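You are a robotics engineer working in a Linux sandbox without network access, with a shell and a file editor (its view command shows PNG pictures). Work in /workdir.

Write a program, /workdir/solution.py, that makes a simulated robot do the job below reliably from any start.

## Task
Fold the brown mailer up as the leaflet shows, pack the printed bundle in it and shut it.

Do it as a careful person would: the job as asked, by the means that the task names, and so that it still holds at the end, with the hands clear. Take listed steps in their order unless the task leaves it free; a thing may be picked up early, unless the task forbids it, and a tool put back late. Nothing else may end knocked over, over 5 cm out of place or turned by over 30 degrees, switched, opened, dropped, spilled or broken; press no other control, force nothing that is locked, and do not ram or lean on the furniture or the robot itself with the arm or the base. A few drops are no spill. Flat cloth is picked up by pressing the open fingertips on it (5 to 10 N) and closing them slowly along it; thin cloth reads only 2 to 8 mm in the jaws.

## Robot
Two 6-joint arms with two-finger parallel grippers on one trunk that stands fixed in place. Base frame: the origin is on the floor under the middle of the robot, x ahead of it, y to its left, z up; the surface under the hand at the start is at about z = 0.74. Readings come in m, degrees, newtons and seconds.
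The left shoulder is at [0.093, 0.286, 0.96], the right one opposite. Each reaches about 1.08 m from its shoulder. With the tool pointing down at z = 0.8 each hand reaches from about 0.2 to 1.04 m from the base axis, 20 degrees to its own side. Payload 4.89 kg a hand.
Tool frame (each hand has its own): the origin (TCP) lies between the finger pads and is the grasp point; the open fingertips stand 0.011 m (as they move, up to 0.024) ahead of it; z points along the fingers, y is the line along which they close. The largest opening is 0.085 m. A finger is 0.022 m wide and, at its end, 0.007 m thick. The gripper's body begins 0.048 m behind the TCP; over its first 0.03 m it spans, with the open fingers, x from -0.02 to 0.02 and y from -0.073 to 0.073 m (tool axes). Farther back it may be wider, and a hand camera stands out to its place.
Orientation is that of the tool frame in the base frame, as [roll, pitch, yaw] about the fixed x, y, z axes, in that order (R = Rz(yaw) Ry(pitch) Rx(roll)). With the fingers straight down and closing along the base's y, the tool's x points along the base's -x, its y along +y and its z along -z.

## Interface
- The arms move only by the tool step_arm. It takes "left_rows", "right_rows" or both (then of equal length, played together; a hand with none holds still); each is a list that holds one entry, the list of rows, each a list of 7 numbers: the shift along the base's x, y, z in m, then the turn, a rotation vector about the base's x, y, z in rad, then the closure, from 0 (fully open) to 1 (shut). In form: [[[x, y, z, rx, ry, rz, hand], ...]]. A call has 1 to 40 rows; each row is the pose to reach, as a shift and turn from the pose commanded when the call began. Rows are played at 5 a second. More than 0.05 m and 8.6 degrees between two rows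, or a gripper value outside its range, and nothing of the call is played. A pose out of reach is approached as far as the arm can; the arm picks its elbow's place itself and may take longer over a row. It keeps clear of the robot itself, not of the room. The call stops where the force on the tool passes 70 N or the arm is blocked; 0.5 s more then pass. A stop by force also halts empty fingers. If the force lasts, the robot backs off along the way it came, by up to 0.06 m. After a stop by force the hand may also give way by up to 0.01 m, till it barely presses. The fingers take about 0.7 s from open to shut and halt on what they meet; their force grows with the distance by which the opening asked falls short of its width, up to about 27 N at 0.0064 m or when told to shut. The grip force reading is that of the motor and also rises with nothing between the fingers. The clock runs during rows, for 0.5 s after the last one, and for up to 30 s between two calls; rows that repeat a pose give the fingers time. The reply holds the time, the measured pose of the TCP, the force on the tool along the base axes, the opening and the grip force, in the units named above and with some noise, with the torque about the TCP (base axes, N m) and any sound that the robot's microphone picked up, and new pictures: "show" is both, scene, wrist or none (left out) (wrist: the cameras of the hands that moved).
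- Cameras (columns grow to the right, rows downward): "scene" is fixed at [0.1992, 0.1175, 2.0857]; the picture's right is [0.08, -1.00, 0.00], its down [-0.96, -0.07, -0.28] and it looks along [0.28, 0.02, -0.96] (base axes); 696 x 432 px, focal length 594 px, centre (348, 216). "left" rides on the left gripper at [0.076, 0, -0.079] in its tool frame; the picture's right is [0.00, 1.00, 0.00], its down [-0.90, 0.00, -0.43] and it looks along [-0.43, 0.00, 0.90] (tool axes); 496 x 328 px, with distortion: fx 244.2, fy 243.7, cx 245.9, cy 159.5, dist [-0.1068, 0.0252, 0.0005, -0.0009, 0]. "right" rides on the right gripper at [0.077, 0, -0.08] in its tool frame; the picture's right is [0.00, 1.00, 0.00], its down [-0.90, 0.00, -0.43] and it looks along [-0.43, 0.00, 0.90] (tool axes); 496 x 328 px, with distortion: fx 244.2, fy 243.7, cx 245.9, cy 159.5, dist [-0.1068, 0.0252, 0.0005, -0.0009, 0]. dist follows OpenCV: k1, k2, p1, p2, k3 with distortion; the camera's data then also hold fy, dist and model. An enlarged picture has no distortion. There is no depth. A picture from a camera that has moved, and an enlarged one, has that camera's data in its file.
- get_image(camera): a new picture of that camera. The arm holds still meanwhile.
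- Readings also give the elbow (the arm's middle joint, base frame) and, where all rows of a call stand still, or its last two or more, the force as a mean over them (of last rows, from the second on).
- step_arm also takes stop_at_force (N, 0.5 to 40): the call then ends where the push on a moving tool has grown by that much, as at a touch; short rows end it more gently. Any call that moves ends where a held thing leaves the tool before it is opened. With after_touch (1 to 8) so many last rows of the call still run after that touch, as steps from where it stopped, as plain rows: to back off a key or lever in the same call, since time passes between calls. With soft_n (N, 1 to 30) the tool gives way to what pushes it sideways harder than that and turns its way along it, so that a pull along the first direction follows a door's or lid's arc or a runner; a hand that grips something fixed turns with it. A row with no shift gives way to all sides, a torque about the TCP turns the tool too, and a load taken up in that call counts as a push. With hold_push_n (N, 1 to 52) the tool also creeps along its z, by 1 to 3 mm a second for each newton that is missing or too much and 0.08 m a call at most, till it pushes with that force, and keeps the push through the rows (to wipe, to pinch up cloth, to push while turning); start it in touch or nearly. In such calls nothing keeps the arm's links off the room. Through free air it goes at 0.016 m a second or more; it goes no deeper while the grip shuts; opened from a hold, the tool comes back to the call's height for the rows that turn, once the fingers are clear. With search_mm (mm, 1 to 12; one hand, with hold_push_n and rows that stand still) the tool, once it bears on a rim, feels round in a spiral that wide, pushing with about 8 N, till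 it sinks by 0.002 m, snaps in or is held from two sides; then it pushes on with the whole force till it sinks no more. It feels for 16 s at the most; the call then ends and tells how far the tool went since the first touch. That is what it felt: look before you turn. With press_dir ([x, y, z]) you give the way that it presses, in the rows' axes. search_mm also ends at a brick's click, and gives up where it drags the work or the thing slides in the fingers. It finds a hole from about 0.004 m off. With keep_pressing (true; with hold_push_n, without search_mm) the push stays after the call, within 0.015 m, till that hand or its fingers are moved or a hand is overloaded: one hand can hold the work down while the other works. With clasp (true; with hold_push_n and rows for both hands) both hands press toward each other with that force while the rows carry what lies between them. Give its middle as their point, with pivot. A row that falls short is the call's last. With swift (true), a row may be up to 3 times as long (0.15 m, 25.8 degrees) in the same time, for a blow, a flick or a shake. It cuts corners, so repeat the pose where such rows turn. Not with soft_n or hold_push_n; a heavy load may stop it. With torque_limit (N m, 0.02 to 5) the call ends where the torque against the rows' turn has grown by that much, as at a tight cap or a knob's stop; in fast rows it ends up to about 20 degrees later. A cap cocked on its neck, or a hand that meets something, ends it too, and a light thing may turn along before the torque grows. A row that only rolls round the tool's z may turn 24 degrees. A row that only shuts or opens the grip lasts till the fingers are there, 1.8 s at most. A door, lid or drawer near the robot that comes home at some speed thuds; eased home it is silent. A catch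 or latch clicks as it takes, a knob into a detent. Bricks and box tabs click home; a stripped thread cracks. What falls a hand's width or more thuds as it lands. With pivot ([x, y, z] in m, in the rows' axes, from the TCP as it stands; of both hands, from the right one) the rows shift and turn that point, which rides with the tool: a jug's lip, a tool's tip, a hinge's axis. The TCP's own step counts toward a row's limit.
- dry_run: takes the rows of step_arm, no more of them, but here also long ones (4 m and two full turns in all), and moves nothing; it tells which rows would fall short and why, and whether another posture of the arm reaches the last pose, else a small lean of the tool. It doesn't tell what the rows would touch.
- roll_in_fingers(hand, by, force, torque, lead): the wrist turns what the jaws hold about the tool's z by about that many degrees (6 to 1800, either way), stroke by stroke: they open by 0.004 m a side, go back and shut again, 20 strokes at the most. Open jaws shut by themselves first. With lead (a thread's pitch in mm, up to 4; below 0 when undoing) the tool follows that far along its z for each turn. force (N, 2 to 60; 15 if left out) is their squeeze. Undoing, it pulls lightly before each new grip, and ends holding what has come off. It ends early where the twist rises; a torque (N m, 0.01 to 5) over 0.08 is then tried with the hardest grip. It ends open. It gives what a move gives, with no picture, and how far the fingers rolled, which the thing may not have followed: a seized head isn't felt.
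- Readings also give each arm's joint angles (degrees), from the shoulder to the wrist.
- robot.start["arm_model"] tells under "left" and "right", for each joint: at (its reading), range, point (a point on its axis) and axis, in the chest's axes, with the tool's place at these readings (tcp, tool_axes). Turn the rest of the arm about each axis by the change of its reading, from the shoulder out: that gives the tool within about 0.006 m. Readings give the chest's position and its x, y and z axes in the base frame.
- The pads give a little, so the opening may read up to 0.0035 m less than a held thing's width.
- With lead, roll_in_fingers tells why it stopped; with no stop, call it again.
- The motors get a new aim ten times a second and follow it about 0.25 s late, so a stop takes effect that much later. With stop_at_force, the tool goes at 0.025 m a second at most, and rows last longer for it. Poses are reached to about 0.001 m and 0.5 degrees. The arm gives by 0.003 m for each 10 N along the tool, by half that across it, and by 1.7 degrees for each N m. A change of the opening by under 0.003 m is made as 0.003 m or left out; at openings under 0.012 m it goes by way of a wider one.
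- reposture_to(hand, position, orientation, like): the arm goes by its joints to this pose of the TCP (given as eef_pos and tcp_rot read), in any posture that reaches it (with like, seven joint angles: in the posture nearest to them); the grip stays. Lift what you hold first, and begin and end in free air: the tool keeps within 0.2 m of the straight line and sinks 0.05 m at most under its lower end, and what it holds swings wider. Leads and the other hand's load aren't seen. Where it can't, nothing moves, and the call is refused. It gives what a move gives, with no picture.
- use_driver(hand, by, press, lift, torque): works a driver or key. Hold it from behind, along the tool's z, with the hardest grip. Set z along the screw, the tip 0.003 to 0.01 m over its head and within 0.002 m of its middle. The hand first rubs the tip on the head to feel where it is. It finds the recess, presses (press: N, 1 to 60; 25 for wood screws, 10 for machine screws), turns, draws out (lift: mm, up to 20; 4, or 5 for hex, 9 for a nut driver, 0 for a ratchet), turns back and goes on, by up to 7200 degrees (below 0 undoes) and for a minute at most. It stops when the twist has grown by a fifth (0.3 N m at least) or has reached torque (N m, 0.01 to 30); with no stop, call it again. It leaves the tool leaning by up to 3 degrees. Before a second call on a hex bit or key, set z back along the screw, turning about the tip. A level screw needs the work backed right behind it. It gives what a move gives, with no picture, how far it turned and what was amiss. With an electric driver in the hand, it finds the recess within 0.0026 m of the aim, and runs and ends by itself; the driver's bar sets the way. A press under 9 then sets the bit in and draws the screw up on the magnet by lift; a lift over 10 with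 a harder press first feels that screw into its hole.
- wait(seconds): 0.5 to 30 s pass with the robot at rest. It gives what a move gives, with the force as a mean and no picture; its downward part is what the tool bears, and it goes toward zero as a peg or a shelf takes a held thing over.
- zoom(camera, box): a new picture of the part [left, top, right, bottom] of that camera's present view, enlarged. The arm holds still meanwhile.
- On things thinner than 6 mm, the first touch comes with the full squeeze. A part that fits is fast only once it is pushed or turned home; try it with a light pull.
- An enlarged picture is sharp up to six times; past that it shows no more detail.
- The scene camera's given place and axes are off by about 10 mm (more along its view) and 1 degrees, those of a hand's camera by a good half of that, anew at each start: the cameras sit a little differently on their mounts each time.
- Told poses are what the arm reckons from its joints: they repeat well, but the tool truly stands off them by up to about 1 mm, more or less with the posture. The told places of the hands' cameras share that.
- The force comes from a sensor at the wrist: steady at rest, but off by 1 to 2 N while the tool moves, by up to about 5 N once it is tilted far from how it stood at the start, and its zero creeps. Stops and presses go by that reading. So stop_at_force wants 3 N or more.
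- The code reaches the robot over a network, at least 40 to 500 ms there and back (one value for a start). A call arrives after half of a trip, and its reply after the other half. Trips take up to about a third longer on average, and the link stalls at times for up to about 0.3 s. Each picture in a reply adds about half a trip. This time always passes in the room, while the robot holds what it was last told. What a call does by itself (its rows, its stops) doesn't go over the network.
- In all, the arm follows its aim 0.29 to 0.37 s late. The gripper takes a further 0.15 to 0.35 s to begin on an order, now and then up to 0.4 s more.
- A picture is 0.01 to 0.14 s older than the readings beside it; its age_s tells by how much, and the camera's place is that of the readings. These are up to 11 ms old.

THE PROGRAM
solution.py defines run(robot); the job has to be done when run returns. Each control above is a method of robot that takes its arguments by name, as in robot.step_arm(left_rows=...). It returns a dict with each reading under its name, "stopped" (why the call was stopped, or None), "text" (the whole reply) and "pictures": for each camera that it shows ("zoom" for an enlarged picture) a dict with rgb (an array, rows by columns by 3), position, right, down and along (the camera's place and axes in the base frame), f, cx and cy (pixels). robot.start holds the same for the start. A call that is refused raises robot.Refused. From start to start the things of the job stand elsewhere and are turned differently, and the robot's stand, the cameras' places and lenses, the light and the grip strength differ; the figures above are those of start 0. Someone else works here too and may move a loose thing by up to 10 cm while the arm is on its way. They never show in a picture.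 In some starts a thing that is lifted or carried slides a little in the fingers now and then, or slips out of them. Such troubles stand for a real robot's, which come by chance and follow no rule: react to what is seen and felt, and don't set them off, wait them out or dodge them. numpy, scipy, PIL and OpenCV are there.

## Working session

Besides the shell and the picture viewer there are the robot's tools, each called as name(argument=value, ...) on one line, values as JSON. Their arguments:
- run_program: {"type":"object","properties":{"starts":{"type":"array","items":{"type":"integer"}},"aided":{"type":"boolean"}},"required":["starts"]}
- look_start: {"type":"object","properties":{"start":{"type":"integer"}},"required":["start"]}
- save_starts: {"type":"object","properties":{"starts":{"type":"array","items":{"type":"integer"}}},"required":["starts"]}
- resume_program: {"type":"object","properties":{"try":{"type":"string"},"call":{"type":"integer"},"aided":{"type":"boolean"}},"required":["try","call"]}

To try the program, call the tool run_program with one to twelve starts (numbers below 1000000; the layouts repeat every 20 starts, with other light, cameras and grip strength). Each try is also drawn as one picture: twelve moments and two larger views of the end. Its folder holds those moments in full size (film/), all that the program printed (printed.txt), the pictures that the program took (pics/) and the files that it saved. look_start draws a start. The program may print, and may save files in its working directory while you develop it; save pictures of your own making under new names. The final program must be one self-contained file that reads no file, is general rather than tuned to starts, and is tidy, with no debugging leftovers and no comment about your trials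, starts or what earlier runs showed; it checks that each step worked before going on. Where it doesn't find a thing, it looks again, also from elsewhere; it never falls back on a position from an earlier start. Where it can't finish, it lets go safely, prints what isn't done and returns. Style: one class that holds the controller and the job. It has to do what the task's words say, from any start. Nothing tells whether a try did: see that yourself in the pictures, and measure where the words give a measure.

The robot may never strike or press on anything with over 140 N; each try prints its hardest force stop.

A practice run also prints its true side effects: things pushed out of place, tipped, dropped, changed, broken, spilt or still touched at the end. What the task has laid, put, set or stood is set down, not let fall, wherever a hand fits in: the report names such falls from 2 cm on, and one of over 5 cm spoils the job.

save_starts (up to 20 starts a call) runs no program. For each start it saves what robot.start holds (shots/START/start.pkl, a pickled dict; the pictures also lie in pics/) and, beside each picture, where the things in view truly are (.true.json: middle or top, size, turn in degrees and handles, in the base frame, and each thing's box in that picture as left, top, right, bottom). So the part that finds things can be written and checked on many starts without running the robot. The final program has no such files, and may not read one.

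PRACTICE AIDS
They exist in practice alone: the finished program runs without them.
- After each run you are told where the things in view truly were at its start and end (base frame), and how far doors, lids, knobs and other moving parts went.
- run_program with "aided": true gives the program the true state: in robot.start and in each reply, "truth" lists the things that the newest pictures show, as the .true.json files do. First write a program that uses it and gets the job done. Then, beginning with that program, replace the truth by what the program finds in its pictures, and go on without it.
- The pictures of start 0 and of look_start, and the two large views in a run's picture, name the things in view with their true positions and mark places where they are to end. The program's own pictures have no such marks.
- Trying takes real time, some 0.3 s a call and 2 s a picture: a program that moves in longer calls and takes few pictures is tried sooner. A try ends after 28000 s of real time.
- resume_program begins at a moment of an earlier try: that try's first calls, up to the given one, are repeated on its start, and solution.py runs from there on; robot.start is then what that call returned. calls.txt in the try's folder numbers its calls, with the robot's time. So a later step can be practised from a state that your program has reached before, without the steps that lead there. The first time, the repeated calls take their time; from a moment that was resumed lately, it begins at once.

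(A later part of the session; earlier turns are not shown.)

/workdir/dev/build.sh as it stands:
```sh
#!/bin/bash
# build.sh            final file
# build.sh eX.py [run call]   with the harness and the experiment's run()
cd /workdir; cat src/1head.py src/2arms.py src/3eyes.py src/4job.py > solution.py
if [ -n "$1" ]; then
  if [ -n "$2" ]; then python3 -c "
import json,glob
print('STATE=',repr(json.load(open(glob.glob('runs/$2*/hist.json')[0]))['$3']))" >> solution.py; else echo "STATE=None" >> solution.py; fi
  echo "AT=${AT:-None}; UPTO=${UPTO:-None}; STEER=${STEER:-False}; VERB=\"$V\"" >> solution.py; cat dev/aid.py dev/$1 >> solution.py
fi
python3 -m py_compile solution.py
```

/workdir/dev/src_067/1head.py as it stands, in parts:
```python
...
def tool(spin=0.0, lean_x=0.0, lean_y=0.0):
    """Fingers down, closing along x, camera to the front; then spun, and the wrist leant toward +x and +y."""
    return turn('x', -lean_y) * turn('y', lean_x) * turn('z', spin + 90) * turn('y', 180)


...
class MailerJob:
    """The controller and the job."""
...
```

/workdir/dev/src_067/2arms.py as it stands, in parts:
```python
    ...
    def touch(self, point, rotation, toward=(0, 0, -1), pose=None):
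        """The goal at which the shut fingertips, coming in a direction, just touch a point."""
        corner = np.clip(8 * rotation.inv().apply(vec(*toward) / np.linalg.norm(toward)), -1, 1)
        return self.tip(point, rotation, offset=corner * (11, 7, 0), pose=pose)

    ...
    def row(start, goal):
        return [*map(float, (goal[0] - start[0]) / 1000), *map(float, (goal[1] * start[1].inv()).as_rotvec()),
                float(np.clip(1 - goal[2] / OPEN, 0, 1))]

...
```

run_program(starts=[27,28,29,31,32,33], aided=true)

```text
start 27: the program ran to its end; ended at 712 s after 340 calls; force stops 0; side effects: none; picture: runs/070_start27/film.png
truly, at the start (base frame, m): brown mailer middle [0.412, 0.14, 0.741], turned -111.0 degrees; printed bundle middle [0.413, -0.149, 0.766], turned -174.0 degrees; brown mailer inside top [0.416, 0.138, 0.743], turned -111.0 degrees; mailer leaflet middle [0.812, 0.29, 0.873], turned -95.0 degrees; brown mailer right lid wing middle [0.508, -0.042, 0.741], turned to 0.0 degrees (shut 90.0, open 0.0); bundle board middle [0.413, -0.149, 0.743], turned 96.0 degrees; brown mailer right back ear middle [0.43, -0.024, 0.741], turned to 0.0 degrees (shut 90.0, open 0.0); brown mailer left inner wall middle [0.489, 0.338, 0.741], turned to 0.0 degrees (shut 90.0, open 0.0); brown mailer tuck flap middle [0.624, 0.057, 0.741], turned to -0.0 degrees (shut 90.0, open 0.0); brown mailer left wall top middle [0.479, 0.311, 0.741], turned to 0.0 degrees (shut 90.0, open 0.0); brown mailer left back ear middle [0.537, 0.248, 0.741], turned to 0.0 degrees (shut 90.0, open 0.0); brown mailer left lid wing middle [0.606, 0.209, 0.741], turned to 0.0 degrees (shut 90.0, open 0.0); brown mailer lid middle [0.556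, 0.084, 0.741], turned to -0.0 degrees (shut 90.0, open 0.0); brown mailer left outer wall middle [0.468, 0.283, 0.741], turned to -0.0 degrees (shut 90.0, open 0.0); brown mailer right inner wall middle [0.335, -0.059, 0.741], turned to 0.0 degrees (shut 90.0, open 0.0); brown mailer right wall top middle [0.345, -0.032, 0.741], turned to 0.0 degrees (shut 90.0, open 0.0)
truly, at the end (base frame, m): brown mailer right wall top middle [0.474, 0.104, 0.794], turned to 94.8 degrees (shut 90.0, open 0.0); brown mailer left wall top middle [0.479, 0.352, 0.794], turned to 94.7 degrees (shut 90.0, open 0.0); brown mailer right outer wall middle [0.474, 0.101, 0.768], turned to 89.5 degrees (shut 90.0, open 0.0); brown mailer right lid wing middle [0.475, 0.112, 0.773], turned to 88.8 degrees (shut 90.0, open 0.0); brown mailer left outer wall middle [0.479, 0.356, 0.768], turned to 89.5 degrees (shut 90.0, open 0.0); brown mailer left lid wing middle [0.479, 0.344, 0.773], turned to 88.8 degrees (shut 90.0, open 0.0); brown mailer right inner wall middle [0.475, 0.108, 0.768], turned to 84.5 degrees (shut 90.0, open 0.0); brown mailer left inner wall middle [0.479, 0.348, 0.768], turned to 84.6 degrees (shut 90.0, open 0.0); brown mailer lid middle [0.477, 0.228, 0.792], turned to 91.3 degrees (shut 90.0, open 0.0); brown mailer back wall middle [0.528, 0.227, 0.768], turned to 91.3 degrees (shut 90.0, open 0.0); bundle board middle [0.413, -0.149, 0.743], turned 96.0 degrees; brown mailer front wall middle [0.425, 0.229, 0.768], turned to 89.2 degrees (shut 90.0, open 0.0); brown mailer tuck flap middle [0.428, 0.229, 0.767], turned to 88.2 degrees (shut 90.0, open 0.0); mailer leaflet middle [0.812, 0.29, 0.873], turned -95.0 degrees
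truly, parts that move: brown mailer right lid wing turns from 90 (shut) to 0 (open) degrees: 0 at the start, -0.4 to 142.7 on the way, 88.8 at the end; brown mailer right back ear turns from 90 (shut) to 0 (open) degrees: 0 at the start, -27.8 to 151.8 on the way, 89.5 at the end; brown mailer left inner wall turns from 90 (shut) to 0 (open) degrees: 0 at the start, -17 to 109.1 on the way, 84.6 at the end; brown mailer tuck flap turns from 90 (shut) to 0 (open) degrees: -0 at the start, -0 to 143.5 on the way, 88.2 at the end; brown mailer left wall top turns from 90 (shut) to 0 (open) degrees: 0 at the start, -13 to 99.1 on the way, 94.7 at the end; brown mailer left back ear turns from 90 (shut) to 0 (open) degrees: 0 at the start, -27.8 to 155.4 on the way, 89.5 at the end; brown mailer left lid wing turns from 90 (shut) to 0 (open) degrees: 0 at the start, -1 to 145.2 on the way, 88.8 at the end; brown mailer lid turns from 90 (shut) to 0 (open) degrees: -0 at the start, -0.9 to 91.3 on the way, 91.3 at the end
survey [0.7 0.3 0.1] [ 413.9 -147.4    6.    46.     0.3] =0@15 @25  moved 9 -> [437.9 190.8 -93.2] =1@25 FW156> @48 86 moved 6 -> [444.4 189.9 -93.3] =2@49 BW152>88 =3@83 =4@93 @96 -11-13 @101 -11-13 RBE160>90 RFE160>91 =5@118 @121 -11-13 @127 -11-13 LBE160>93 LFE160> @143 LFE 96/90!!  =6@144 *[188] click =7@192 *[226] click =8@230 @260 bundle [ 0.7 -1.2  0. ] err [1.7 1.1 0.5 0. ] 0.32  =9@260 LLW146>83 =10@277 RLW146>82 =11@293 TF150>83 =12@317 @324  moved 8 -> [475.6 228.9 -90. ] =13@340

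start 28: the program ran to its end; ended at 651 s after 330 calls; force stops 0; side effects: none; picture: runs/070_start28/film.png
truly, at the start (base frame, m): brown mailer middle [0.383, 0.177, 0.741], turned -86.0 degrees; printed bundle middle [0.374, -0.176, 0.766], turned 9.0 degrees; brown mailer inside top [0.387, 0.177, 0.743], turned -86.0 degrees; brown mailer left back ear middle [0.45, 0.328, 0.741], turned to 0.0 degrees (shut 90.0, open 0.0); brown mailer left lid wing middle [0.529, 0.322, 0.741], turned to 0.0 degrees (shut 90.0, open 0.0); brown mailer left inner wall middle [0.369, 0.39, 0.741], turned to 0.0 degrees (shut 90.0, open 0.0); brown mailer left wall top middle [0.371, 0.361, 0.741], turned to 0.0 degrees (shut 90.0, open 0.0); brown mailer left outer wall middle [0.373, 0.331, 0.741], turned to -0.0 degrees (shut 90.0, open 0.0); brown mailer right lid wing middle [0.547, 0.052, 0.741], turned to 0.0 degrees (shut 90.0, open 0.0); brown mailer right inner wall middle [0.397, -0.035, 0.741], turned to 0.0 degrees (shut 90.0, open 0.0); brown mailer right back ear middle [0.469, 0.036, 0.741], turned to 0.0 degrees (shut 90.0, open 0.0); bundle board middle [0.374, -0.176, 0.743], turned -81.0 degrees; brown mailer right wall top middle [0.395, -0.006, 0.741], turned to 0.0 degrees (shut 90.0, open 0.0); brown mailer right outer wall middle [0.393, 0.023, 0.741], turned to -0.0 degrees (shut 90.0, open 0.0); brown mailer left front ear middle [0.297, 0.318, 0.741], turned to -0.0 degrees (shut 90.0, open 0.0); brown mailer back wall middle [0.461, 0.182, 0.741], turned to -0.0 degrees (shut 90.0, open 0.0)
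truly, at the end (base frame, m): brown mailer right wall top middle [0.47, 0.086, 0.794], turned to 93.9 degrees (shut 90.0, open 0.0); brown mailer left wall top middle [0.466, 0.335, 0.794], turned to 94.8 degrees (shut 90.0, open 0.0); brown mailer right lid wing middle [0.471, 0.094, 0.774], turned to 88.8 degrees (shut 90.0, open 0.0); brown mailer right outer wall middle [0.47, 0.083, 0.768], turned to 89.5 degrees (shut 90.0, open 0.0); brown mailer left lid wing middle [0.466, 0.327, 0.774], turned to 88.8 degrees (shut 90.0, open 0.0); brown mailer left outer wall middle [0.466, 0.338, 0.768], turned to 89.5 degrees (shut 90.0, open 0.0); brown mailer right inner wall middle [0.47, 0.09, 0.768], turned to 85.3 degrees (shut 90.0, open 0.0); brown mailer left inner wall middle [0.466, 0.331, 0.768], turned to 84.4 degrees (shut 90.0, open 0.0); brown mailer lid middle [0.468, 0.21, 0.793], turned to 90.8 degrees (shut 90.0, open 0.0); brown mailer back wall middle [0.519, 0.211, 0.768], turned to 91.1 degrees (shut 90.0, open 0.0); brown mailer tuck flap middle [0.419, 0.209, 0.768], turned to 88.7 degrees (shut 90.0, open 0.0); brown mailer front wall middle [0.416, 0.209, 0.768], turned to 89.3 degrees (shut 90.0, open 0.0); bundle board middle [0.374, -0.176, 0.743], turned -81.0 degrees; mailer leaflet middle [0.767, 0.193, 0.873], turned -94.0 degrees
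truly, parts that move: brown mailer left back ear turns from 90 (shut) to 0 (open) degrees: 0 at the start, -30.1 to 155.3 on the way, 89.4 at the end; brown mailer left lid wing turns from 90 (shut) to 0 (open) degrees: 0 at the start, -1.5 to 143.5 on the way, 88.8 at the end; brown mailer left inner wall turns from 90 (shut) to 0 (open) degrees: 0 at the start, -16.3 to 110.4 on the way, 84.4 at the end; brown mailer left wall top turns from 90 (shut) to 0 (open) degrees: 0 at the start, -13.6 to 99.1 on the way, 94.8 at the end; brown mailer left outer wall turns from 90 (shut) to 0 (open) degrees: -0 at the start, -0 to 90.5 on the way, 89.5 at the end; brown mailer right lid wing turns from 90 (shut) to 0 (open) degrees: 0 at the start, -0.1 to 145.8 on the way, 88.8 at the end; brown mailer right inner wall turns from 90 (shut) to 0 (open) degrees: 0 at the start, 0 to 108.6 on the way, 85.3 at the end; brown mailer right back ear turns from 90 (shut) to 0 (open) degrees: 0 at the start, -30.1 to 153.7 on the way, 89.4 at the end
survey [ 0.9  0.7 -0.2] [ 372.6 -174.3    8.5   46.     0.2] =0@15 =1@15 FW156>87 =2@39 BW152>88 =3@73 @83  moved 8 -> [460.7 200.  -90.6] =4@83 @86 -13-14 @91 -13-14 RBE160>92 RFE160> @107 100 moved 10 -> [467.5 206.4 -87.6] =5@108 @111 -13-14 @117 -13-14 LBE160>92 LFE160>91 =6@134 *[178] click =7@182 *[216] click =8@220 @250 bundle [ 0.7 -0.7 -0.1] err [ 0.4  0.5 -0.5  0. ] 0.33  =9@250 LLW146>82 =10@267 RLW146>83 =11@283 TF150>83 =12@307 =13@330

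start 29: the program ran to its end; ended at 96 s after 58 calls; force stops 0; side effects: none; picture: runs/070_start29/film.png
truly, at the start (base frame, m): brown mailer middle [0.417, 0.185, 0.741], turned -66.0 degrees; printed bundle middle [0.449, -0.151, 0.766], turned 3.0 degrees; brown mailer inside top [0.42, 0.187, 0.743], turned -66.0 degrees; brown mailer right inner wall middle [0.502, -0.01, 0.741], turned to 0.0 degrees (shut 90.0, open 0.0); brown mailer right wall top middle [0.49, 0.017, 0.741], turned to 0.0 degrees (shut 90.0, open 0.0); brown mailer right outer wall middle [0.478, 0.044, 0.741], turned to -0.0 degrees (shut 90.0, open 0.0); brown mailer right back ear middle [0.545, 0.082, 0.741], turned to 0.0 degrees (shut 90.0, open 0.0); brown mailer left lid wing middle [0.505, 0.371, 0.741], turned to 0.0 degrees (shut 90.0, open 0.0); brown mailer left back ear middle [0.428, 0.35, 0.741], turned to 0.0 degrees (shut 90.0, open 0.0); bundle board middle [0.449, -0.151, 0.743], turned -87.0 degrees; brown mailer right front ear middle [0.405, 0.021, 0.741], turned to -0.0 degrees (shut 90.0, open 0.0); brown mailer right lid wing middle [0.613, 0.124, 0.741], turned to 0.0 degrees (shut 90.0, open 0.0); brown mailer left outer wall middle [0.355, 0.327, 0.741], turned to -0.0 degrees (shut 90.0, open 0.0); brown mailer left wall top middle [0.343, 0.354, 0.741], turned to 0.0 degrees (shut 90.0, open 0.0); brown mailer lid middle [0.558, 0.247, 0.741], turned to -0.0 degrees (shut 90.0, open 0.0); brown mailer left inner wall middle [0.332, 0.38, 0.741], turned to 0.0 degrees (shut 90.0, open 0.0)
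truly, at the end (base frame, m): brown mailer middle [0.417, 0.185, 0.741], turned -66.0 degrees; printed bundle middle [0.449, -0.151, 0.766], turned 3.0 degrees; brown mailer inside top [0.42, 0.187, 0.743], turned -66.0 degrees; brown mailer right outer wall middle [0.478, 0.044, 0.741], turned to -0.0 degrees (shut 90.0, open 0.0); brown mailer right wall top middle [0.49, 0.017, 0.741], turned to 0.0 degrees (shut 90.0, open 0.0); brown mailer left outer wall middle [0.355, 0.327, 0.741], turned to -0.0 degrees (shut 90.0, open 0.0); brown mailer left wall top middle [0.343, 0.354, 0.741], turned to 0.0 degrees (shut 90.0, open 0.0); brown mailer right inner wall middle [0.502, -0.01, 0.741], turned to 0.0 degrees (shut 90.0, open 0.0); brown mailer right front ear middle [0.405, 0.021, 0.741], turned to -0.0 degrees (shut 90.0, open 0.0); brown mailer right back ear middle [0.545, 0.082, 0.741], turned to 0.0 degrees (shut 90.0, open 0.0); brown mailer left inner wall middle [0.332, 0.38, 0.741], turned to 0.0 degrees (shut 90.0, open 0.0); brown mailer left front ear middle [0.288, 0.289, 0.741], turned to -0.0 degrees (shut 90.0, open 0.0); brown mailer left back ear middle [0.428, 0.35, 0.741], turned to 0.0 degrees (shut 90.0, open 0.0); brown mailer right lid wing middle [0.613, 0.124, 0.741], turned to 0.0 degrees (shut 90.0, open 0.0); brown mailer left lid wing middle [0.505, 0.371, 0.741], turned to 0.0 degrees (shut 90.0, open 0.0); brown mailer front wall middle [0.345, 0.154, 0.741], turned to 0.0 degrees (shut 90.0, open 0.0)
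truly, parts that move: brown mailer right inner wall turns from 90 (shut) to 0 (open) degrees: 0 at the start, 0 to 0 on the way, 0 at the end; brown mailer right wall top turns from 90 (shut) to 0 (open) degrees: 0 at the start, 0 to 0 on the way, 0 at the end; brown mailer right outer wall turns from 90 (shut) to 0 (open) degrees: -0 at the start, -0 to -0 on the way, -0 at the end; brown mailer right back ear turns from 90 (shut) to 0 (open) degrees: 0 at the start, 0 to 0 on the way, 0 at the end; brown mailer left lid wing turns from 90 (shut) to 0 (open) degrees: 0 at the start, 0 to 0 on the way, 0 at the end; brown mailer left back ear turns from 90 (shut) to 0 (open) degrees: 0 at the start, 0 to 0 on the way, 0 at the end; brown mailer right front ear turns from 90 (shut) to 0 (open) degrees: -0 at the start, -0 to -0 on the way, -0 at the end; brown mailer right lid wing turns from 90 (shut) to 0 (open) degrees: 0 at the start, 0 to 0 on the way, 0 at the end
survey [-0.7  1.   0. ] [ 447.6 -148.2    2.5   46.     0.3] =0@15 *[19] left hand out of reach, approached as far as the arm can: row 3 (row 3: the arm would meet the robot's body; short by 0.022 m and 0.0 degrees)Interrupted: an arm was stopped (left hand out of reach, approached as far as the arm can)
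 *[31] left hand out of reach, approached as far as the arm can: row 2 (row 2: the arm would meet the robot's body; short by 0.004 m and 0.0 degrees)Interrupted: an arm was stopped (left hand out of reach, approached as far as the arm can)
 *[43] left hand out of reach, approached as far as the arm can: row 3 (row 3: the arm would meet the robot's body; short by 0.022 m and 0.0 degrees)Interrupted: an arm was stopped (left hand out of reach, approached as far as the arm can)
 *[55] left hand out of reach, approached as far as the arm can: row 3 (row 3: the arm would meet the robot's body; short by 0.021 m and 0.0 degrees)Interrupted: an arm was stopped (left hand out of reach, approached as far as the arm can)
FAIL 55 make room for the long walls

start 31: the program ran to its end; ended at 740 s after 334 calls; force stops 0; side effects: none; picture: runs/070_start31/film.png
truly, at the start (base frame, m): brown mailer middle [0.441, 0.093, 0.741], turned -102.0 degrees; printed bundle middle [0.577, -0.177, 0.766], turned 41.0 degrees; brown mailer inside top [0.445, 0.092, 0.743], turned -102.0 degrees; brown mailer left back ear middle [0.545, 0.221, 0.741], turned to 0.0 degrees (shut 90.0, open 0.0); bundle board middle [0.577, -0.177, 0.743], turned -49.0 degrees; brown mailer left lid wing middle [0.62, 0.194, 0.741], turned to 0.0 degrees (shut 90.0, open 0.0); brown mailer left outer wall middle [0.472, 0.244, 0.741], turned to -0.0 degrees (shut 90.0, open 0.0); brown mailer left wall top middle [0.478, 0.273, 0.741], turned to 0.0 degrees (shut 90.0, open 0.0); brown mailer left inner wall middle [0.484, 0.302, 0.741], turned to 0.0 degrees (shut 90.0, open 0.0); brown mailer back wall middle [0.517, 0.077, 0.741], turned to -0.0 degrees (shut 90.0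, open 0.0); brown mailer left front ear middle [0.395, 0.252, 0.741], turned to -0.0 degrees (shut 90.0, open 0.0); brown mailer lid middle [0.592, 0.062, 0.741], turned to -0.0 degrees (shut 90.0, open 0.0); brown mailer right lid wing middle [0.565, -0.071, 0.741], turned to 0.0 degrees (shut 90.0, open 0.0); brown mailer right back ear middle [0.486, -0.066, 0.741], turned to 0.0 degrees (shut 90.0, open 0.0); brown mailer tuck flap middle [0.663, 0.047, 0.741], turned to -0.0 degrees (shut 90.0, open 0.0); brown mailer right inner wall middle [0.397, -0.115, 0.741], turned to 0.0 degrees (shut 90.0, open 0.0)
truly, at the end (base frame, m): brown mailer right wall top middle [0.471, 0.06, 0.794], turned to 94.1 degrees (shut 90.0, open 0.0); brown mailer left wall top middle [0.488, 0.307, 0.794], turned to 94.7 degrees (shut 90.0, open 0.0); brown mailer right lid wing middle [0.472, 0.067, 0.774], turned to 88.7 degrees (shut 90.0, open 0.0); brown mailer left lid wing middle [0.488, 0.3, 0.774], turned to 88.7 degrees (shut 90.0, open 0.0); brown mailer right outer wall middle [0.471, 0.056, 0.768], turned to 89.5 degrees (shut 90.0, open 0.0); brown mailer left outer wall middle [0.488, 0.311, 0.768], turned to 89.5 degrees (shut 90.0, open 0.0); brown mailer right inner wall middle [0.471, 0.063, 0.768], turned to 85.1 degrees (shut 90.0, open 0.0); brown mailer left inner wall middle [0.488, 0.304, 0.768], turned to 84.5 degrees (shut 90.0, open 0.0); brown mailer lid middle [0.48, 0.183, 0.793], turned to 90.1 degrees (shut 90.0, open 0.0); bundle board middle [0.577, -0.177, 0.743], turned -49.0 degrees; brown mailer back wall middle [0.53, 0.18, 0.768], turned to 91.1 degrees (shut 90.0, open 0.0); brown mailer tuck flap middle [0.431, 0.187, 0.769], turned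 to 89.5 degrees (shut 90.0, open 0.0); brown mailer front wall middle [0.428, 0.187, 0.768], turned to 89.3 degrees (shut 90.0, open 0.0); mailer leaflet middle [0.878, 0.231, 0.873], turned -95.0 degrees
truly, parts that move: brown mailer left back ear turns from 90 (shut) to 0 (open) degrees: 0 at the start, -27.6 to 152.6 on the way, 89.4 at the end; brown mailer left lid wing turns from 90 (shut) to 0 (open) degrees: 0 at the start, -1.4 to 143.9 on the way, 88.7 at the end; brown mailer left outer wall turns from 90 (shut) to 0 (open) degrees: -0 at the start, -0 to 90.5 on the way, 89.5 at the end; brown mailer left wall top turns from 90 (shut) to 0 (open) degrees: 0 at the start, -12.7 to 99.1 on the way, 94.7 at the end; brown mailer left inner wall turns from 90 (shut) to 0 (open) degrees: 0 at the start, -15.3 to 110.4 on the way, 84.5 at the end; brown mailer back wall turns from 90 (shut) to 0 (open) degrees: -0 at the start, -0 to 147.3 on the way, 91.1 at the end; brown mailer left front ear turns from 90 (shut) to 0 (open) degrees: -0 at the start, -27.9 to 154.1 on the way, 89.4 at the end; brown mailer lid turns from 90 (shut) to 0 (open) degrees: -0 at the start, -1.4 to 91.5 on the way, 90.1 at the end
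survey [-0.3  0.1  0.1] [ 577.7 -175.2   40.5   46.     0.4] =0@15 @25  moved 13 -> [466.7 184.3 -92.2] =1@25 FW156>87 =2@49 BW152>88 =3@82 =4@82 @85 -13-13 @90 -13-13 RBE160>89 RFE160>94 =5@107 @110 -13-13 @115 -13-13 LBE160>91 LFE160>92 =6@132 *[176] click =7@180 *[213] click =8@217 @247 bundle [ 0.8 -3.3 -0.4] err [ 1.  -0.2 -0.5  0. ] 0.32  =9@247 LLW146>82 =10@264 RLW146>80 RLW154>85 =11@287 TF150>82 =12@311 @318  moved 10 -> [478.7 185.  -92.8] =13@334

start 32: the program ran to its end; ended at 717 s after 354 calls; force stops 0; side effects: none; picture: runs/070_start32/film.png
truly, at the start (base frame, m): brown mailer middle [0.365, 0.148, 0.741], turned -118.0 degrees; printed bundle middle [0.488, -0.154, 0.766], turned 165.0 degrees; brown mailer inside top [0.368, 0.147, 0.743], turned -118.0 degrees; bundle board middle [0.488, -0.154, 0.743], turned 75.0 degrees; brown mailer tuck flap middle [0.565, 0.041, 0.741], turned to -0.0 degrees (shut 90.0, open 0.0); mailer leaflet middle [0.736, 0.259, 0.873], turned -77.0 degrees; brown mailer right lid wing middle [0.438, -0.044, 0.741], turned to 0.0 degrees (shut 90.0, open 0.0); brown mailer lid middle [0.501, 0.076, 0.741], turned to -0.0 degrees (shut 90.0, open 0.0); brown mailer left inner wall middle [0.465, 0.336, 0.741], turned to 0.0 degrees (shut 90.0, open 0.0); brown mailer left wall top middle [0.452, 0.311, 0.741], turned to 0.0 degrees (shut 90.0, open 0.0); brown mailer right back ear middle [0.363, -0.017, 0.741], turned to 0.0 degrees (shut 90.0, open 0.0); brown mailer back wall middle [0.434, 0.112, 0.741], turned to -0.0 degrees (shut 90.0, open 0.0); brown mailer left back ear middle [0.501, 0.241, 0.741], turned to 0.0 degrees (shut 90.0, open 0.0); brown mailer left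 lid wing middle [0.566, 0.194, 0.741], turned to 0.0 degrees (shut 90.0, open 0.0); brown mailer left outer wall middle [0.438, 0.284, 0.741], turned to -0.0 degrees (shut 90.0, open 0.0); brown mailer left front ear middle [0.366, 0.314, 0.741], turned to -0.0 degrees (shut 90.0, open 0.0)
truly, at the end (base frame, m): brown mailer left wall top middle [0.456, 0.359, 0.794], turned to 94.8 degrees (shut 90.0, open 0.0); brown mailer right wall top middle [0.461, 0.111, 0.794], turned to 93.9 degrees (shut 90.0, open 0.0); brown mailer left lid wing middle [0.456, 0.351, 0.774], turned to 88.8 degrees (shut 90.0, open 0.0); brown mailer left outer wall middle [0.455, 0.362, 0.768], turned to 89.5 degrees (shut 90.0, open 0.0); brown mailer right lid wing middle [0.461, 0.119, 0.774], turned to 88.8 degrees (shut 90.0, open 0.0); brown mailer right outer wall middle [0.461, 0.107, 0.768], turned to 89.5 degrees (shut 90.0, open 0.0); brown mailer left inner wall middle [0.456, 0.355, 0.768], turned to 84.4 degrees (shut 90.0, open 0.0); brown mailer right inner wall middle [0.46, 0.115, 0.768], turned to 85.3 degrees (shut 90.0, open 0.0); brown mailer lid middle [0.458, 0.235, 0.793], turned to 90.6 degrees (shut 90.0, open 0.0); bundle board middle [0.488, -0.154, 0.743], turned 75.0 degrees; brown mailer back wall middle [0.509, 0.236, 0.768], turned to 91.2 degrees (shut 90.0, open 0.0); brown mailer tuck flap middle [0.409, 0.234, 0.768], turned to 88.9 degrees (shut 90.0, open 0.0); brown mailer front wall middle [0.406, 0.234, 0.768], turned to 89.3 degrees (shut 90.0, open 0.0); mailer leaflet middle [0.736, 0.259, 0.873], turned -77.0 degrees
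truly, parts that move: brown mailer tuck flap turns from 90 (shut) to 0 (open) degrees: -0 at the start, -0.4 to 144.8 on the way, 88.9 at the end; brown mailer right lid wing turns from 90 (shut) to 0 (open) degrees: 0 at the start, -0.7 to 148.9 on the way, 88.8 at the end; brown mailer lid turns from 90 (shut) to 0 (open) degrees: -0 at the start, -1.1 to 91.4 on the way, 90.6 at the end; brown mailer left inner wall turns from 90 (shut) to 0 (open) degrees: 0 at the start, -17 to 110.1 on the way, 84.4 at the end; brown mailer left wall top turns from 90 (shut) to 0 (open) degrees: 0 at the start, -12.8 to 99.1 on the way, 94.8 at the end; brown mailer right back ear turns from 90 (shut) to 0 (open) degrees: 0 at the start, -27.8 to 152.9 on the way, 89.4 at the end; brown mailer back wall turns from 90 (shut) to 0 (open) degrees: -0 at the start, -0 to 147.9 on the way, 91.2 at the end; brown mailer left back ear turns from 90 (shut) to 0 (open) degrees: 0 at the start, -27.8 to 153.7 on the way, 89.4 at the end
survey [ 0.5 -0.1 -0. ] [ 488.1 -153.1  165.5   46.     0.3] =0@15 @25  moved 8 -> [370.5 193.5 -93.5] =1@35 FW156>87 =2@58 BW152>88 =3@91 @101  moved 6 -> [450.6 232.  -90.2] =4@101 @104 -13-13 @109 -13-13 RBE160>91 RFE160>94 =5@126 @129 -13-13 @135 -13-13 LBE160>91 LFE160>91 =6@152 *[196] click =7@200 *[233] click =8@237 @267 bundle [ 1.8 -4.7  0.2] err [ 1.8 -0.   0.   0. ] 0.30  =9@267 LLW146>81 =10@284 RLW146>81 RLW153>88 =11@307 TF150>83 =12@331 =13@354

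start 33: the program ran to its end; ended at 112 s after 58 calls; force stops 0; side effects: none; picture: runs/070_start33/film.png
truly, at the start (base frame, m): brown mailer middle [0.382, 0.1, 0.741], turned -73.0 degrees; printed bundle middle [0.429, -0.266, 0.766], turned -33.0 degrees; brown mailer inside top [0.386, 0.101, 0.743], turned -73.0 degrees; brown mailer tuck flap middle [0.6, 0.165, 0.741], turned to -0.0 degrees (shut 90.0, open 0.0); brown mailer left lid wing middle [0.492, 0.274, 0.741], turned to 0.0 degrees (shut 90.0, open 0.0); brown mailer lid middle [0.53, 0.144, 0.741], turned to -0.0 degrees (shut 90.0, open 0.0); bundle board middle [0.429, -0.266, 0.743], turned -123.0 degrees; brown mailer left back ear middle [0.414, 0.262, 0.741], turned to 0.0 degrees (shut 90.0, open 0.0); brown mailer back wall middle [0.457, 0.122, 0.741], turned to -0.0 degrees (shut 90.0, open 0.0); brown mailer right inner wall middle [0.443, -0.104, 0.741], turned to 0.0 degrees (shut 90.0, open 0.0); mailer leaflet middle [0.815, 0.044, 0.873], turned -82.0 degrees; brown mailer right wall top middle [0.435, -0.076, 0.741], turned to 0.0 degrees (shut 90.0, open 0.0); brown mailer right lid wing middle [0.57, 0.015, 0.741], turned to 0.0 degrees (shut 90.0, open 0.0); brown mailer right back ear middle [0.497, -0.018, 0.741], turned to 0.0 degrees (shut 90.0, open 0.0); brown mailer right outer wall middle [0.426, -0.048, 0.741], turned to -0.0 degrees (shut 90.0, open 0.0); brown mailer left outer wall middle [0.338, 0.247, 0.741], turned to -0.0 degrees (shut 90.0, open 0.0)
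truly, at the end (base frame, m): brown mailer middle [0.382, 0.1, 0.741], turned -73.0 degrees; printed bundle middle [0.429, -0.266, 0.766], turned -33.0 degrees; brown mailer inside top [0.386, 0.101, 0.743], turned -73.0 degrees; brown mailer right outer wall middle [0.426, -0.048, 0.741], turned to -0.0 degrees (shut 90.0, open 0.0); brown mailer right wall top middle [0.435, -0.076, 0.741], turned to 0.0 degrees (shut 90.0, open 0.0); brown mailer left outer wall middle [0.338, 0.247, 0.741], turned to -0.0 degrees (shut 90.0, open 0.0); brown mailer left wall top middle [0.329, 0.276, 0.741], turned to 0.0 degrees (shut 90.0, open 0.0); brown mailer right inner wall middle [0.443, -0.104, 0.741], turned to 0.0 degrees (shut 90.0, open 0.0); brown mailer left inner wall middle [0.321, 0.304, 0.741], turned to 0.0 degrees (shut 90.0, open 0.0); brown mailer right front ear middle [0.351, -0.062, 0.741], turned to -0.0 degrees (shut 90.0, open 0.0); brown mailer right back ear middle [0.497, -0.018, 0.741], turned to 0.0 degrees (shut 90.0, open 0.0); brown mailer left front ear middle [0.267, 0.218, 0.741], turned to -0.0 degrees (shut 90.0, open 0.0); brown mailer left back ear middle [0.414, 0.262, 0.741], turned to 0.0 degrees (shut 90.0, open 0.0); brown mailer right lid wing middle [0.57, 0.015, 0.741], turned to 0.0 degrees (shut 90.0, open 0.0); brown mailer left lid wing middle [0.492, 0.274, 0.741], turned to 0.0 degrees (shut 90.0, open 0.0); brown mailer front wall middle [0.308, 0.077, 0.741], turned to 0.0 degrees (shut 90.0, open 0.0)
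truly, parts that move: brown mailer tuck flap turns from 90 (shut) to 0 (open) degrees: -0 at the start, -0 to -0 on the way, -0 at the end; brown mailer left lid wing turns from 90 (shut) to 0 (open) degrees: 0 at the start, 0 to 0 on the way, 0 at the end; brown mailer lid turns from 90 (shut) to 0 (open) degrees: -0 at the start, -0 to -0 on the way, -0 at the end; brown mailer left back ear turns from 90 (shut) to 0 (open) degrees: 0 at the start, 0 to 0 on the way, 0 at the end; brown mailer back wall turns from 90 (shut) to 0 (open) degrees: -0 at the start, -0 to -0 on the way, -0 at the end; brown mailer right inner wall turns from 90 (shut) to 0 (open) degrees: 0 at the start, 0 to 0 on the way, 0 at the end; brown mailer right wall top turns from 90 (shut) to 0 (open) degrees: 0 at the start, 0 to 0 on the way, 0 at the end; brown mailer right lid wing turns from 90 (shut) to 0 (open) degrees: 0 at the start, 0 to 0 on the way, 0 at the end
survey [ 0.3 -0.4  0.1] [ 429.1 -264.6  147.    46.     0.3] =0@15 *[19] left hand out of reach, approached as far as the arm can: row 4 (row 4: the arm would meet the robot's body; short by 0.016 m and 0.0 degrees)Interrupted: an arm was stopped (left hand out of reach, approached as far as the arm can)
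 *[31] left hand out of reach, approached as far as the arm can: row 4 (row 4: the arm would meet the robot's body; short by 0.016 m and 0.0 degrees)Interrupted: an arm was stopped (left hand out of reach, approached as far as the arm can)
 *[43] left hand out of reach, approached as far as the arm can: row 4 (row 4: the arm would meet the robot's body; short by 0.014 m and 0.0 degrees)Interrupted: an arm was stopped (left hand out of reach, approached as far as the arm can)
 *[55] left hand out of reach, approached as far as the arm can: row 4 (row 4: the arm would meet the robot's body; short by 0.021 m and 0.0 degrees)Interrupted: an arm was stopped (left hand out of reach, approached as far as the arm can)
FAIL 55 make room for the long walls
```

```bash
cd /workdir
cat > dev/e2.py <<'E'
def run(robot):
    s=MailerJob(robot); s.known.update(x=0,y=0)
    for nm,rot in (('0,-20,0',tool(0,-20,0)),('0,-20,15',tool(0,-20,15)),('0,-10,20',tool(0,-10,20)),('0,0,25',tool(0,0,25))):
        print(nm,end=': ')
        for y in (200,270,340,410):
            out=''
            for x in (260,280,300,320,340,360):
                rows=[s.row(s.aim['left'],s.touch((-y,x,z),rot)) for z in (88,0)]
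                t=robot.dry_run(left_rows=[rows])['text']
                if (nm,y,x) in (('0,-20,0',270,260),('0,0,25',270,360)): print(t[:400])
                out+='B' if 'body' in t else 'j' if 'joint' in t and 'short' in t else 's' if 'short by' in t else '.'
            print(y,out,end='  ')
        print()
E
dev/build.sh e2.py
```

```text
(no output)
```

run_program(starts=[29], aided=true)

```text
start 29: the program ran to its end; ended at 20 s after 96 calls; force stops 0; side effects: none; picture: runs/071_start29/film.png
truly, at the start (base frame, m): brown mailer middle [0.417, 0.185, 0.741], turned -66.0 degrees; printed bundle middle [0.449, -0.151, 0.766], turned 3.0 degrees; brown mailer inside top [0.42, 0.187, 0.743], turned -66.0 degrees; brown mailer right inner wall middle [0.502, -0.01, 0.741], turned to 0.0 degrees (shut 90.0, open 0.0); brown mailer right wall top middle [0.49, 0.017, 0.741], turned to 0.0 degrees (shut 90.0, open 0.0); brown mailer right outer wall middle [0.478, 0.044, 0.741], turned to -0.0 degrees (shut 90.0, open 0.0); brown mailer right back ear middle [0.545, 0.082, 0.741], turned to 0.0 degrees (shut 90.0, open 0.0); brown mailer left lid wing middle [0.505, 0.371, 0.741], turned to 0.0 degrees (shut 90.0, open 0.0); brown mailer left back ear middle [0.428, 0.35, 0.741], turned to 0.0 degrees (shut 90.0, open 0.0); bundle board middle [0.449, -0.151, 0.743], turned -87.0 degrees; brown mailer right front ear middle [0.405, 0.021, 0.741], turned to -0.0 degrees (shut 90.0, open 0.0); brown mailer right lid wing middle [0.613, 0.124, 0.741], turned to 0.0 degrees (shut 90.0, open 0.0); brown mailer left outer wall middle [0.355, 0.327, 0.741], turned to -0.0 degrees (shut 90.0, open 0.0); brown mailer left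 wall top middle [0.343, 0.354, 0.741], turned to 0.0 degrees (shut 90.0, open 0.0); brown mailer lid middle [0.558, 0.247, 0.741], turned to -0.0 degrees (shut 90.0, open 0.0); brown mailer left inner wall middle [0.332, 0.38, 0.741], turned to 0.0 degrees (shut 90.0, open 0.0)
truly, at the end (base frame, m): brown mailer middle [0.417, 0.185, 0.741], turned -66.0 degrees; printed bundle middle [0.449, -0.151, 0.766], turned 3.0 degrees; brown mailer inside top [0.42, 0.187, 0.743], turned -66.0 degrees; brown mailer right inner wall middle [0.502, -0.01, 0.741], turned to 0.0 degrees (shut 90.0, open 0.0); brown mailer right wall top middle [0.49, 0.017, 0.741], turned to 0.0 degrees (shut 90.0, open 0.0); brown mailer right outer wall middle [0.478, 0.044, 0.741], turned to -0.0 degrees (shut 90.0, open 0.0); brown mailer right back ear middle [0.545, 0.082, 0.741], turned to 0.0 degrees (shut 90.0, open 0.0); brown mailer left lid wing middle [0.505, 0.371, 0.741], turned to 0.0 degrees (shut 90.0, open 0.0); brown mailer left back ear middle [0.428, 0.35, 0.741], turned to 0.0 degrees (shut 90.0, open 0.0); bundle board middle [0.449, -0.151, 0.743], turned -87.0 degrees; brown mailer right front ear middle [0.405, 0.021, 0.741], turned to -0.0 degrees (shut 90.0, open 0.0); brown mailer right lid wing middle [0.613, 0.124, 0.741], turned to 0.0 degrees (shut 90.0, open 0.0); brown mailer left outer wall middle [0.355, 0.327, 0.741], turned to -0.0 degrees (shut 90.0, open 0.0); brown mailer left wall top middle [0.343, 0.354, 0.741], turned to 0.0 degrees (shut 90.0, open 0.0); brown mailer lid middle [0.558, 0.247, 0.741], turned to -0.0 degrees (shut 90.0, open 0.0); brown mailer left inner wall middle [0.332, 0.38, 0.741], turned to 0.0 degrees (shut 90.0, open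 0.0)
truly, parts that move: brown mailer right inner wall turns from 90 (shut) to 0 (open) degrees: 0 at the start, 0 to 0 on the way, 0 at the end; brown mailer right wall top turns from 90 (shut) to 0 (open) degrees: 0 at the start, 0 to 0 on the way, 0 at the end; brown mailer right outer wall turns from 90 (shut) to 0 (open) degrees: -0 at the start, -0 to -0 on the way, -0 at the end; brown mailer right back ear turns from 90 (shut) to 0 (open) degrees: 0 at the start, 0 to 0 on the way, 0 at the end; brown mailer left lid wing turns from 90 (shut) to 0 (open) degrees: 0 at the start, 0 to 0 on the way, 0 at the end; brown mailer left back ear turns from 90 (shut) to 0 (open) degrees: 0 at the start, 0 to 0 on the way, 0 at the end; brown mailer right front ear turns from 90 (shut) to 0 (open) degrees: -0 at the start, -0 to -0 on the way, -0 at the end; brown mailer right lid wing turns from 90 (shut) to 0 (open) degrees: 0 at the start, 0 to 0 on the way, 0 at the end
0,-20,0: 200 BBB...  left hand would fall short: row 1, 2 (row 1: the arm would meet the robot's body; short by 0.037 m and 2.0 degrees; another posture of the arm reaches the last pose)
270 BBBB..  340 BBBB..  410 BBBB..  
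0,-20,15: 200 ......  270 B.....  340 B.....  410 ......  
0,-10,20: 200 ......  270 ......  340 ......  410 ......  
0,0,25: 200 ......  every row is in reach
270 ......  340 ......  410 ......
```

```bash
cd /workdir && wc -l src/*.py && cat dev/build.sh && cat dev/e1.py
```

```text
  107 src/1head.py
  158 src/2arms.py
  355 src/3eyes.py
  610 src/4job.py
 1230 total
#!/bin/bash
# build.sh            final file
# build.sh eX.py [run call]   with the harness and the experiment's run()
cd /workdir; cat src/1head.py src/2arms.py src/3eyes.py src/4job.py > solution.py
if [ -n "$1" ]; then
  if [ -n "$2" ]; then python3 -c "
import json,glob
print('STATE=',repr(json.load(open(glob.glob('runs/$2*/hist.json')[0]))['$3']))" >> solution.py; else echo "STATE=None" >> solution.py; fi
  echo "AT=${AT:-None}; UPTO=${UPTO:-None}; STEER=${STEER:-False}; VERB=\"$V\"" >> solution.py; cat dev/aid.py dev/$1 >> solution.py
fi
python3 -m py_compile solution.py
def run(robot):
    s=Dev(robot); s.STEER=STEER; s.V=VERB; s.at=getattr(s,'at',0) if AT is None else AT
    for k,(n,st,cr) in list(enumerate(s.steps()))[s.at:UPTO]:
        if not s.attempt(st,cr):
            print('FAIL',s.robot.n,n); [robot.get_image(camera=c) for c in CAMERAS]; return
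        s.at=k+1; s.snap(n)
```

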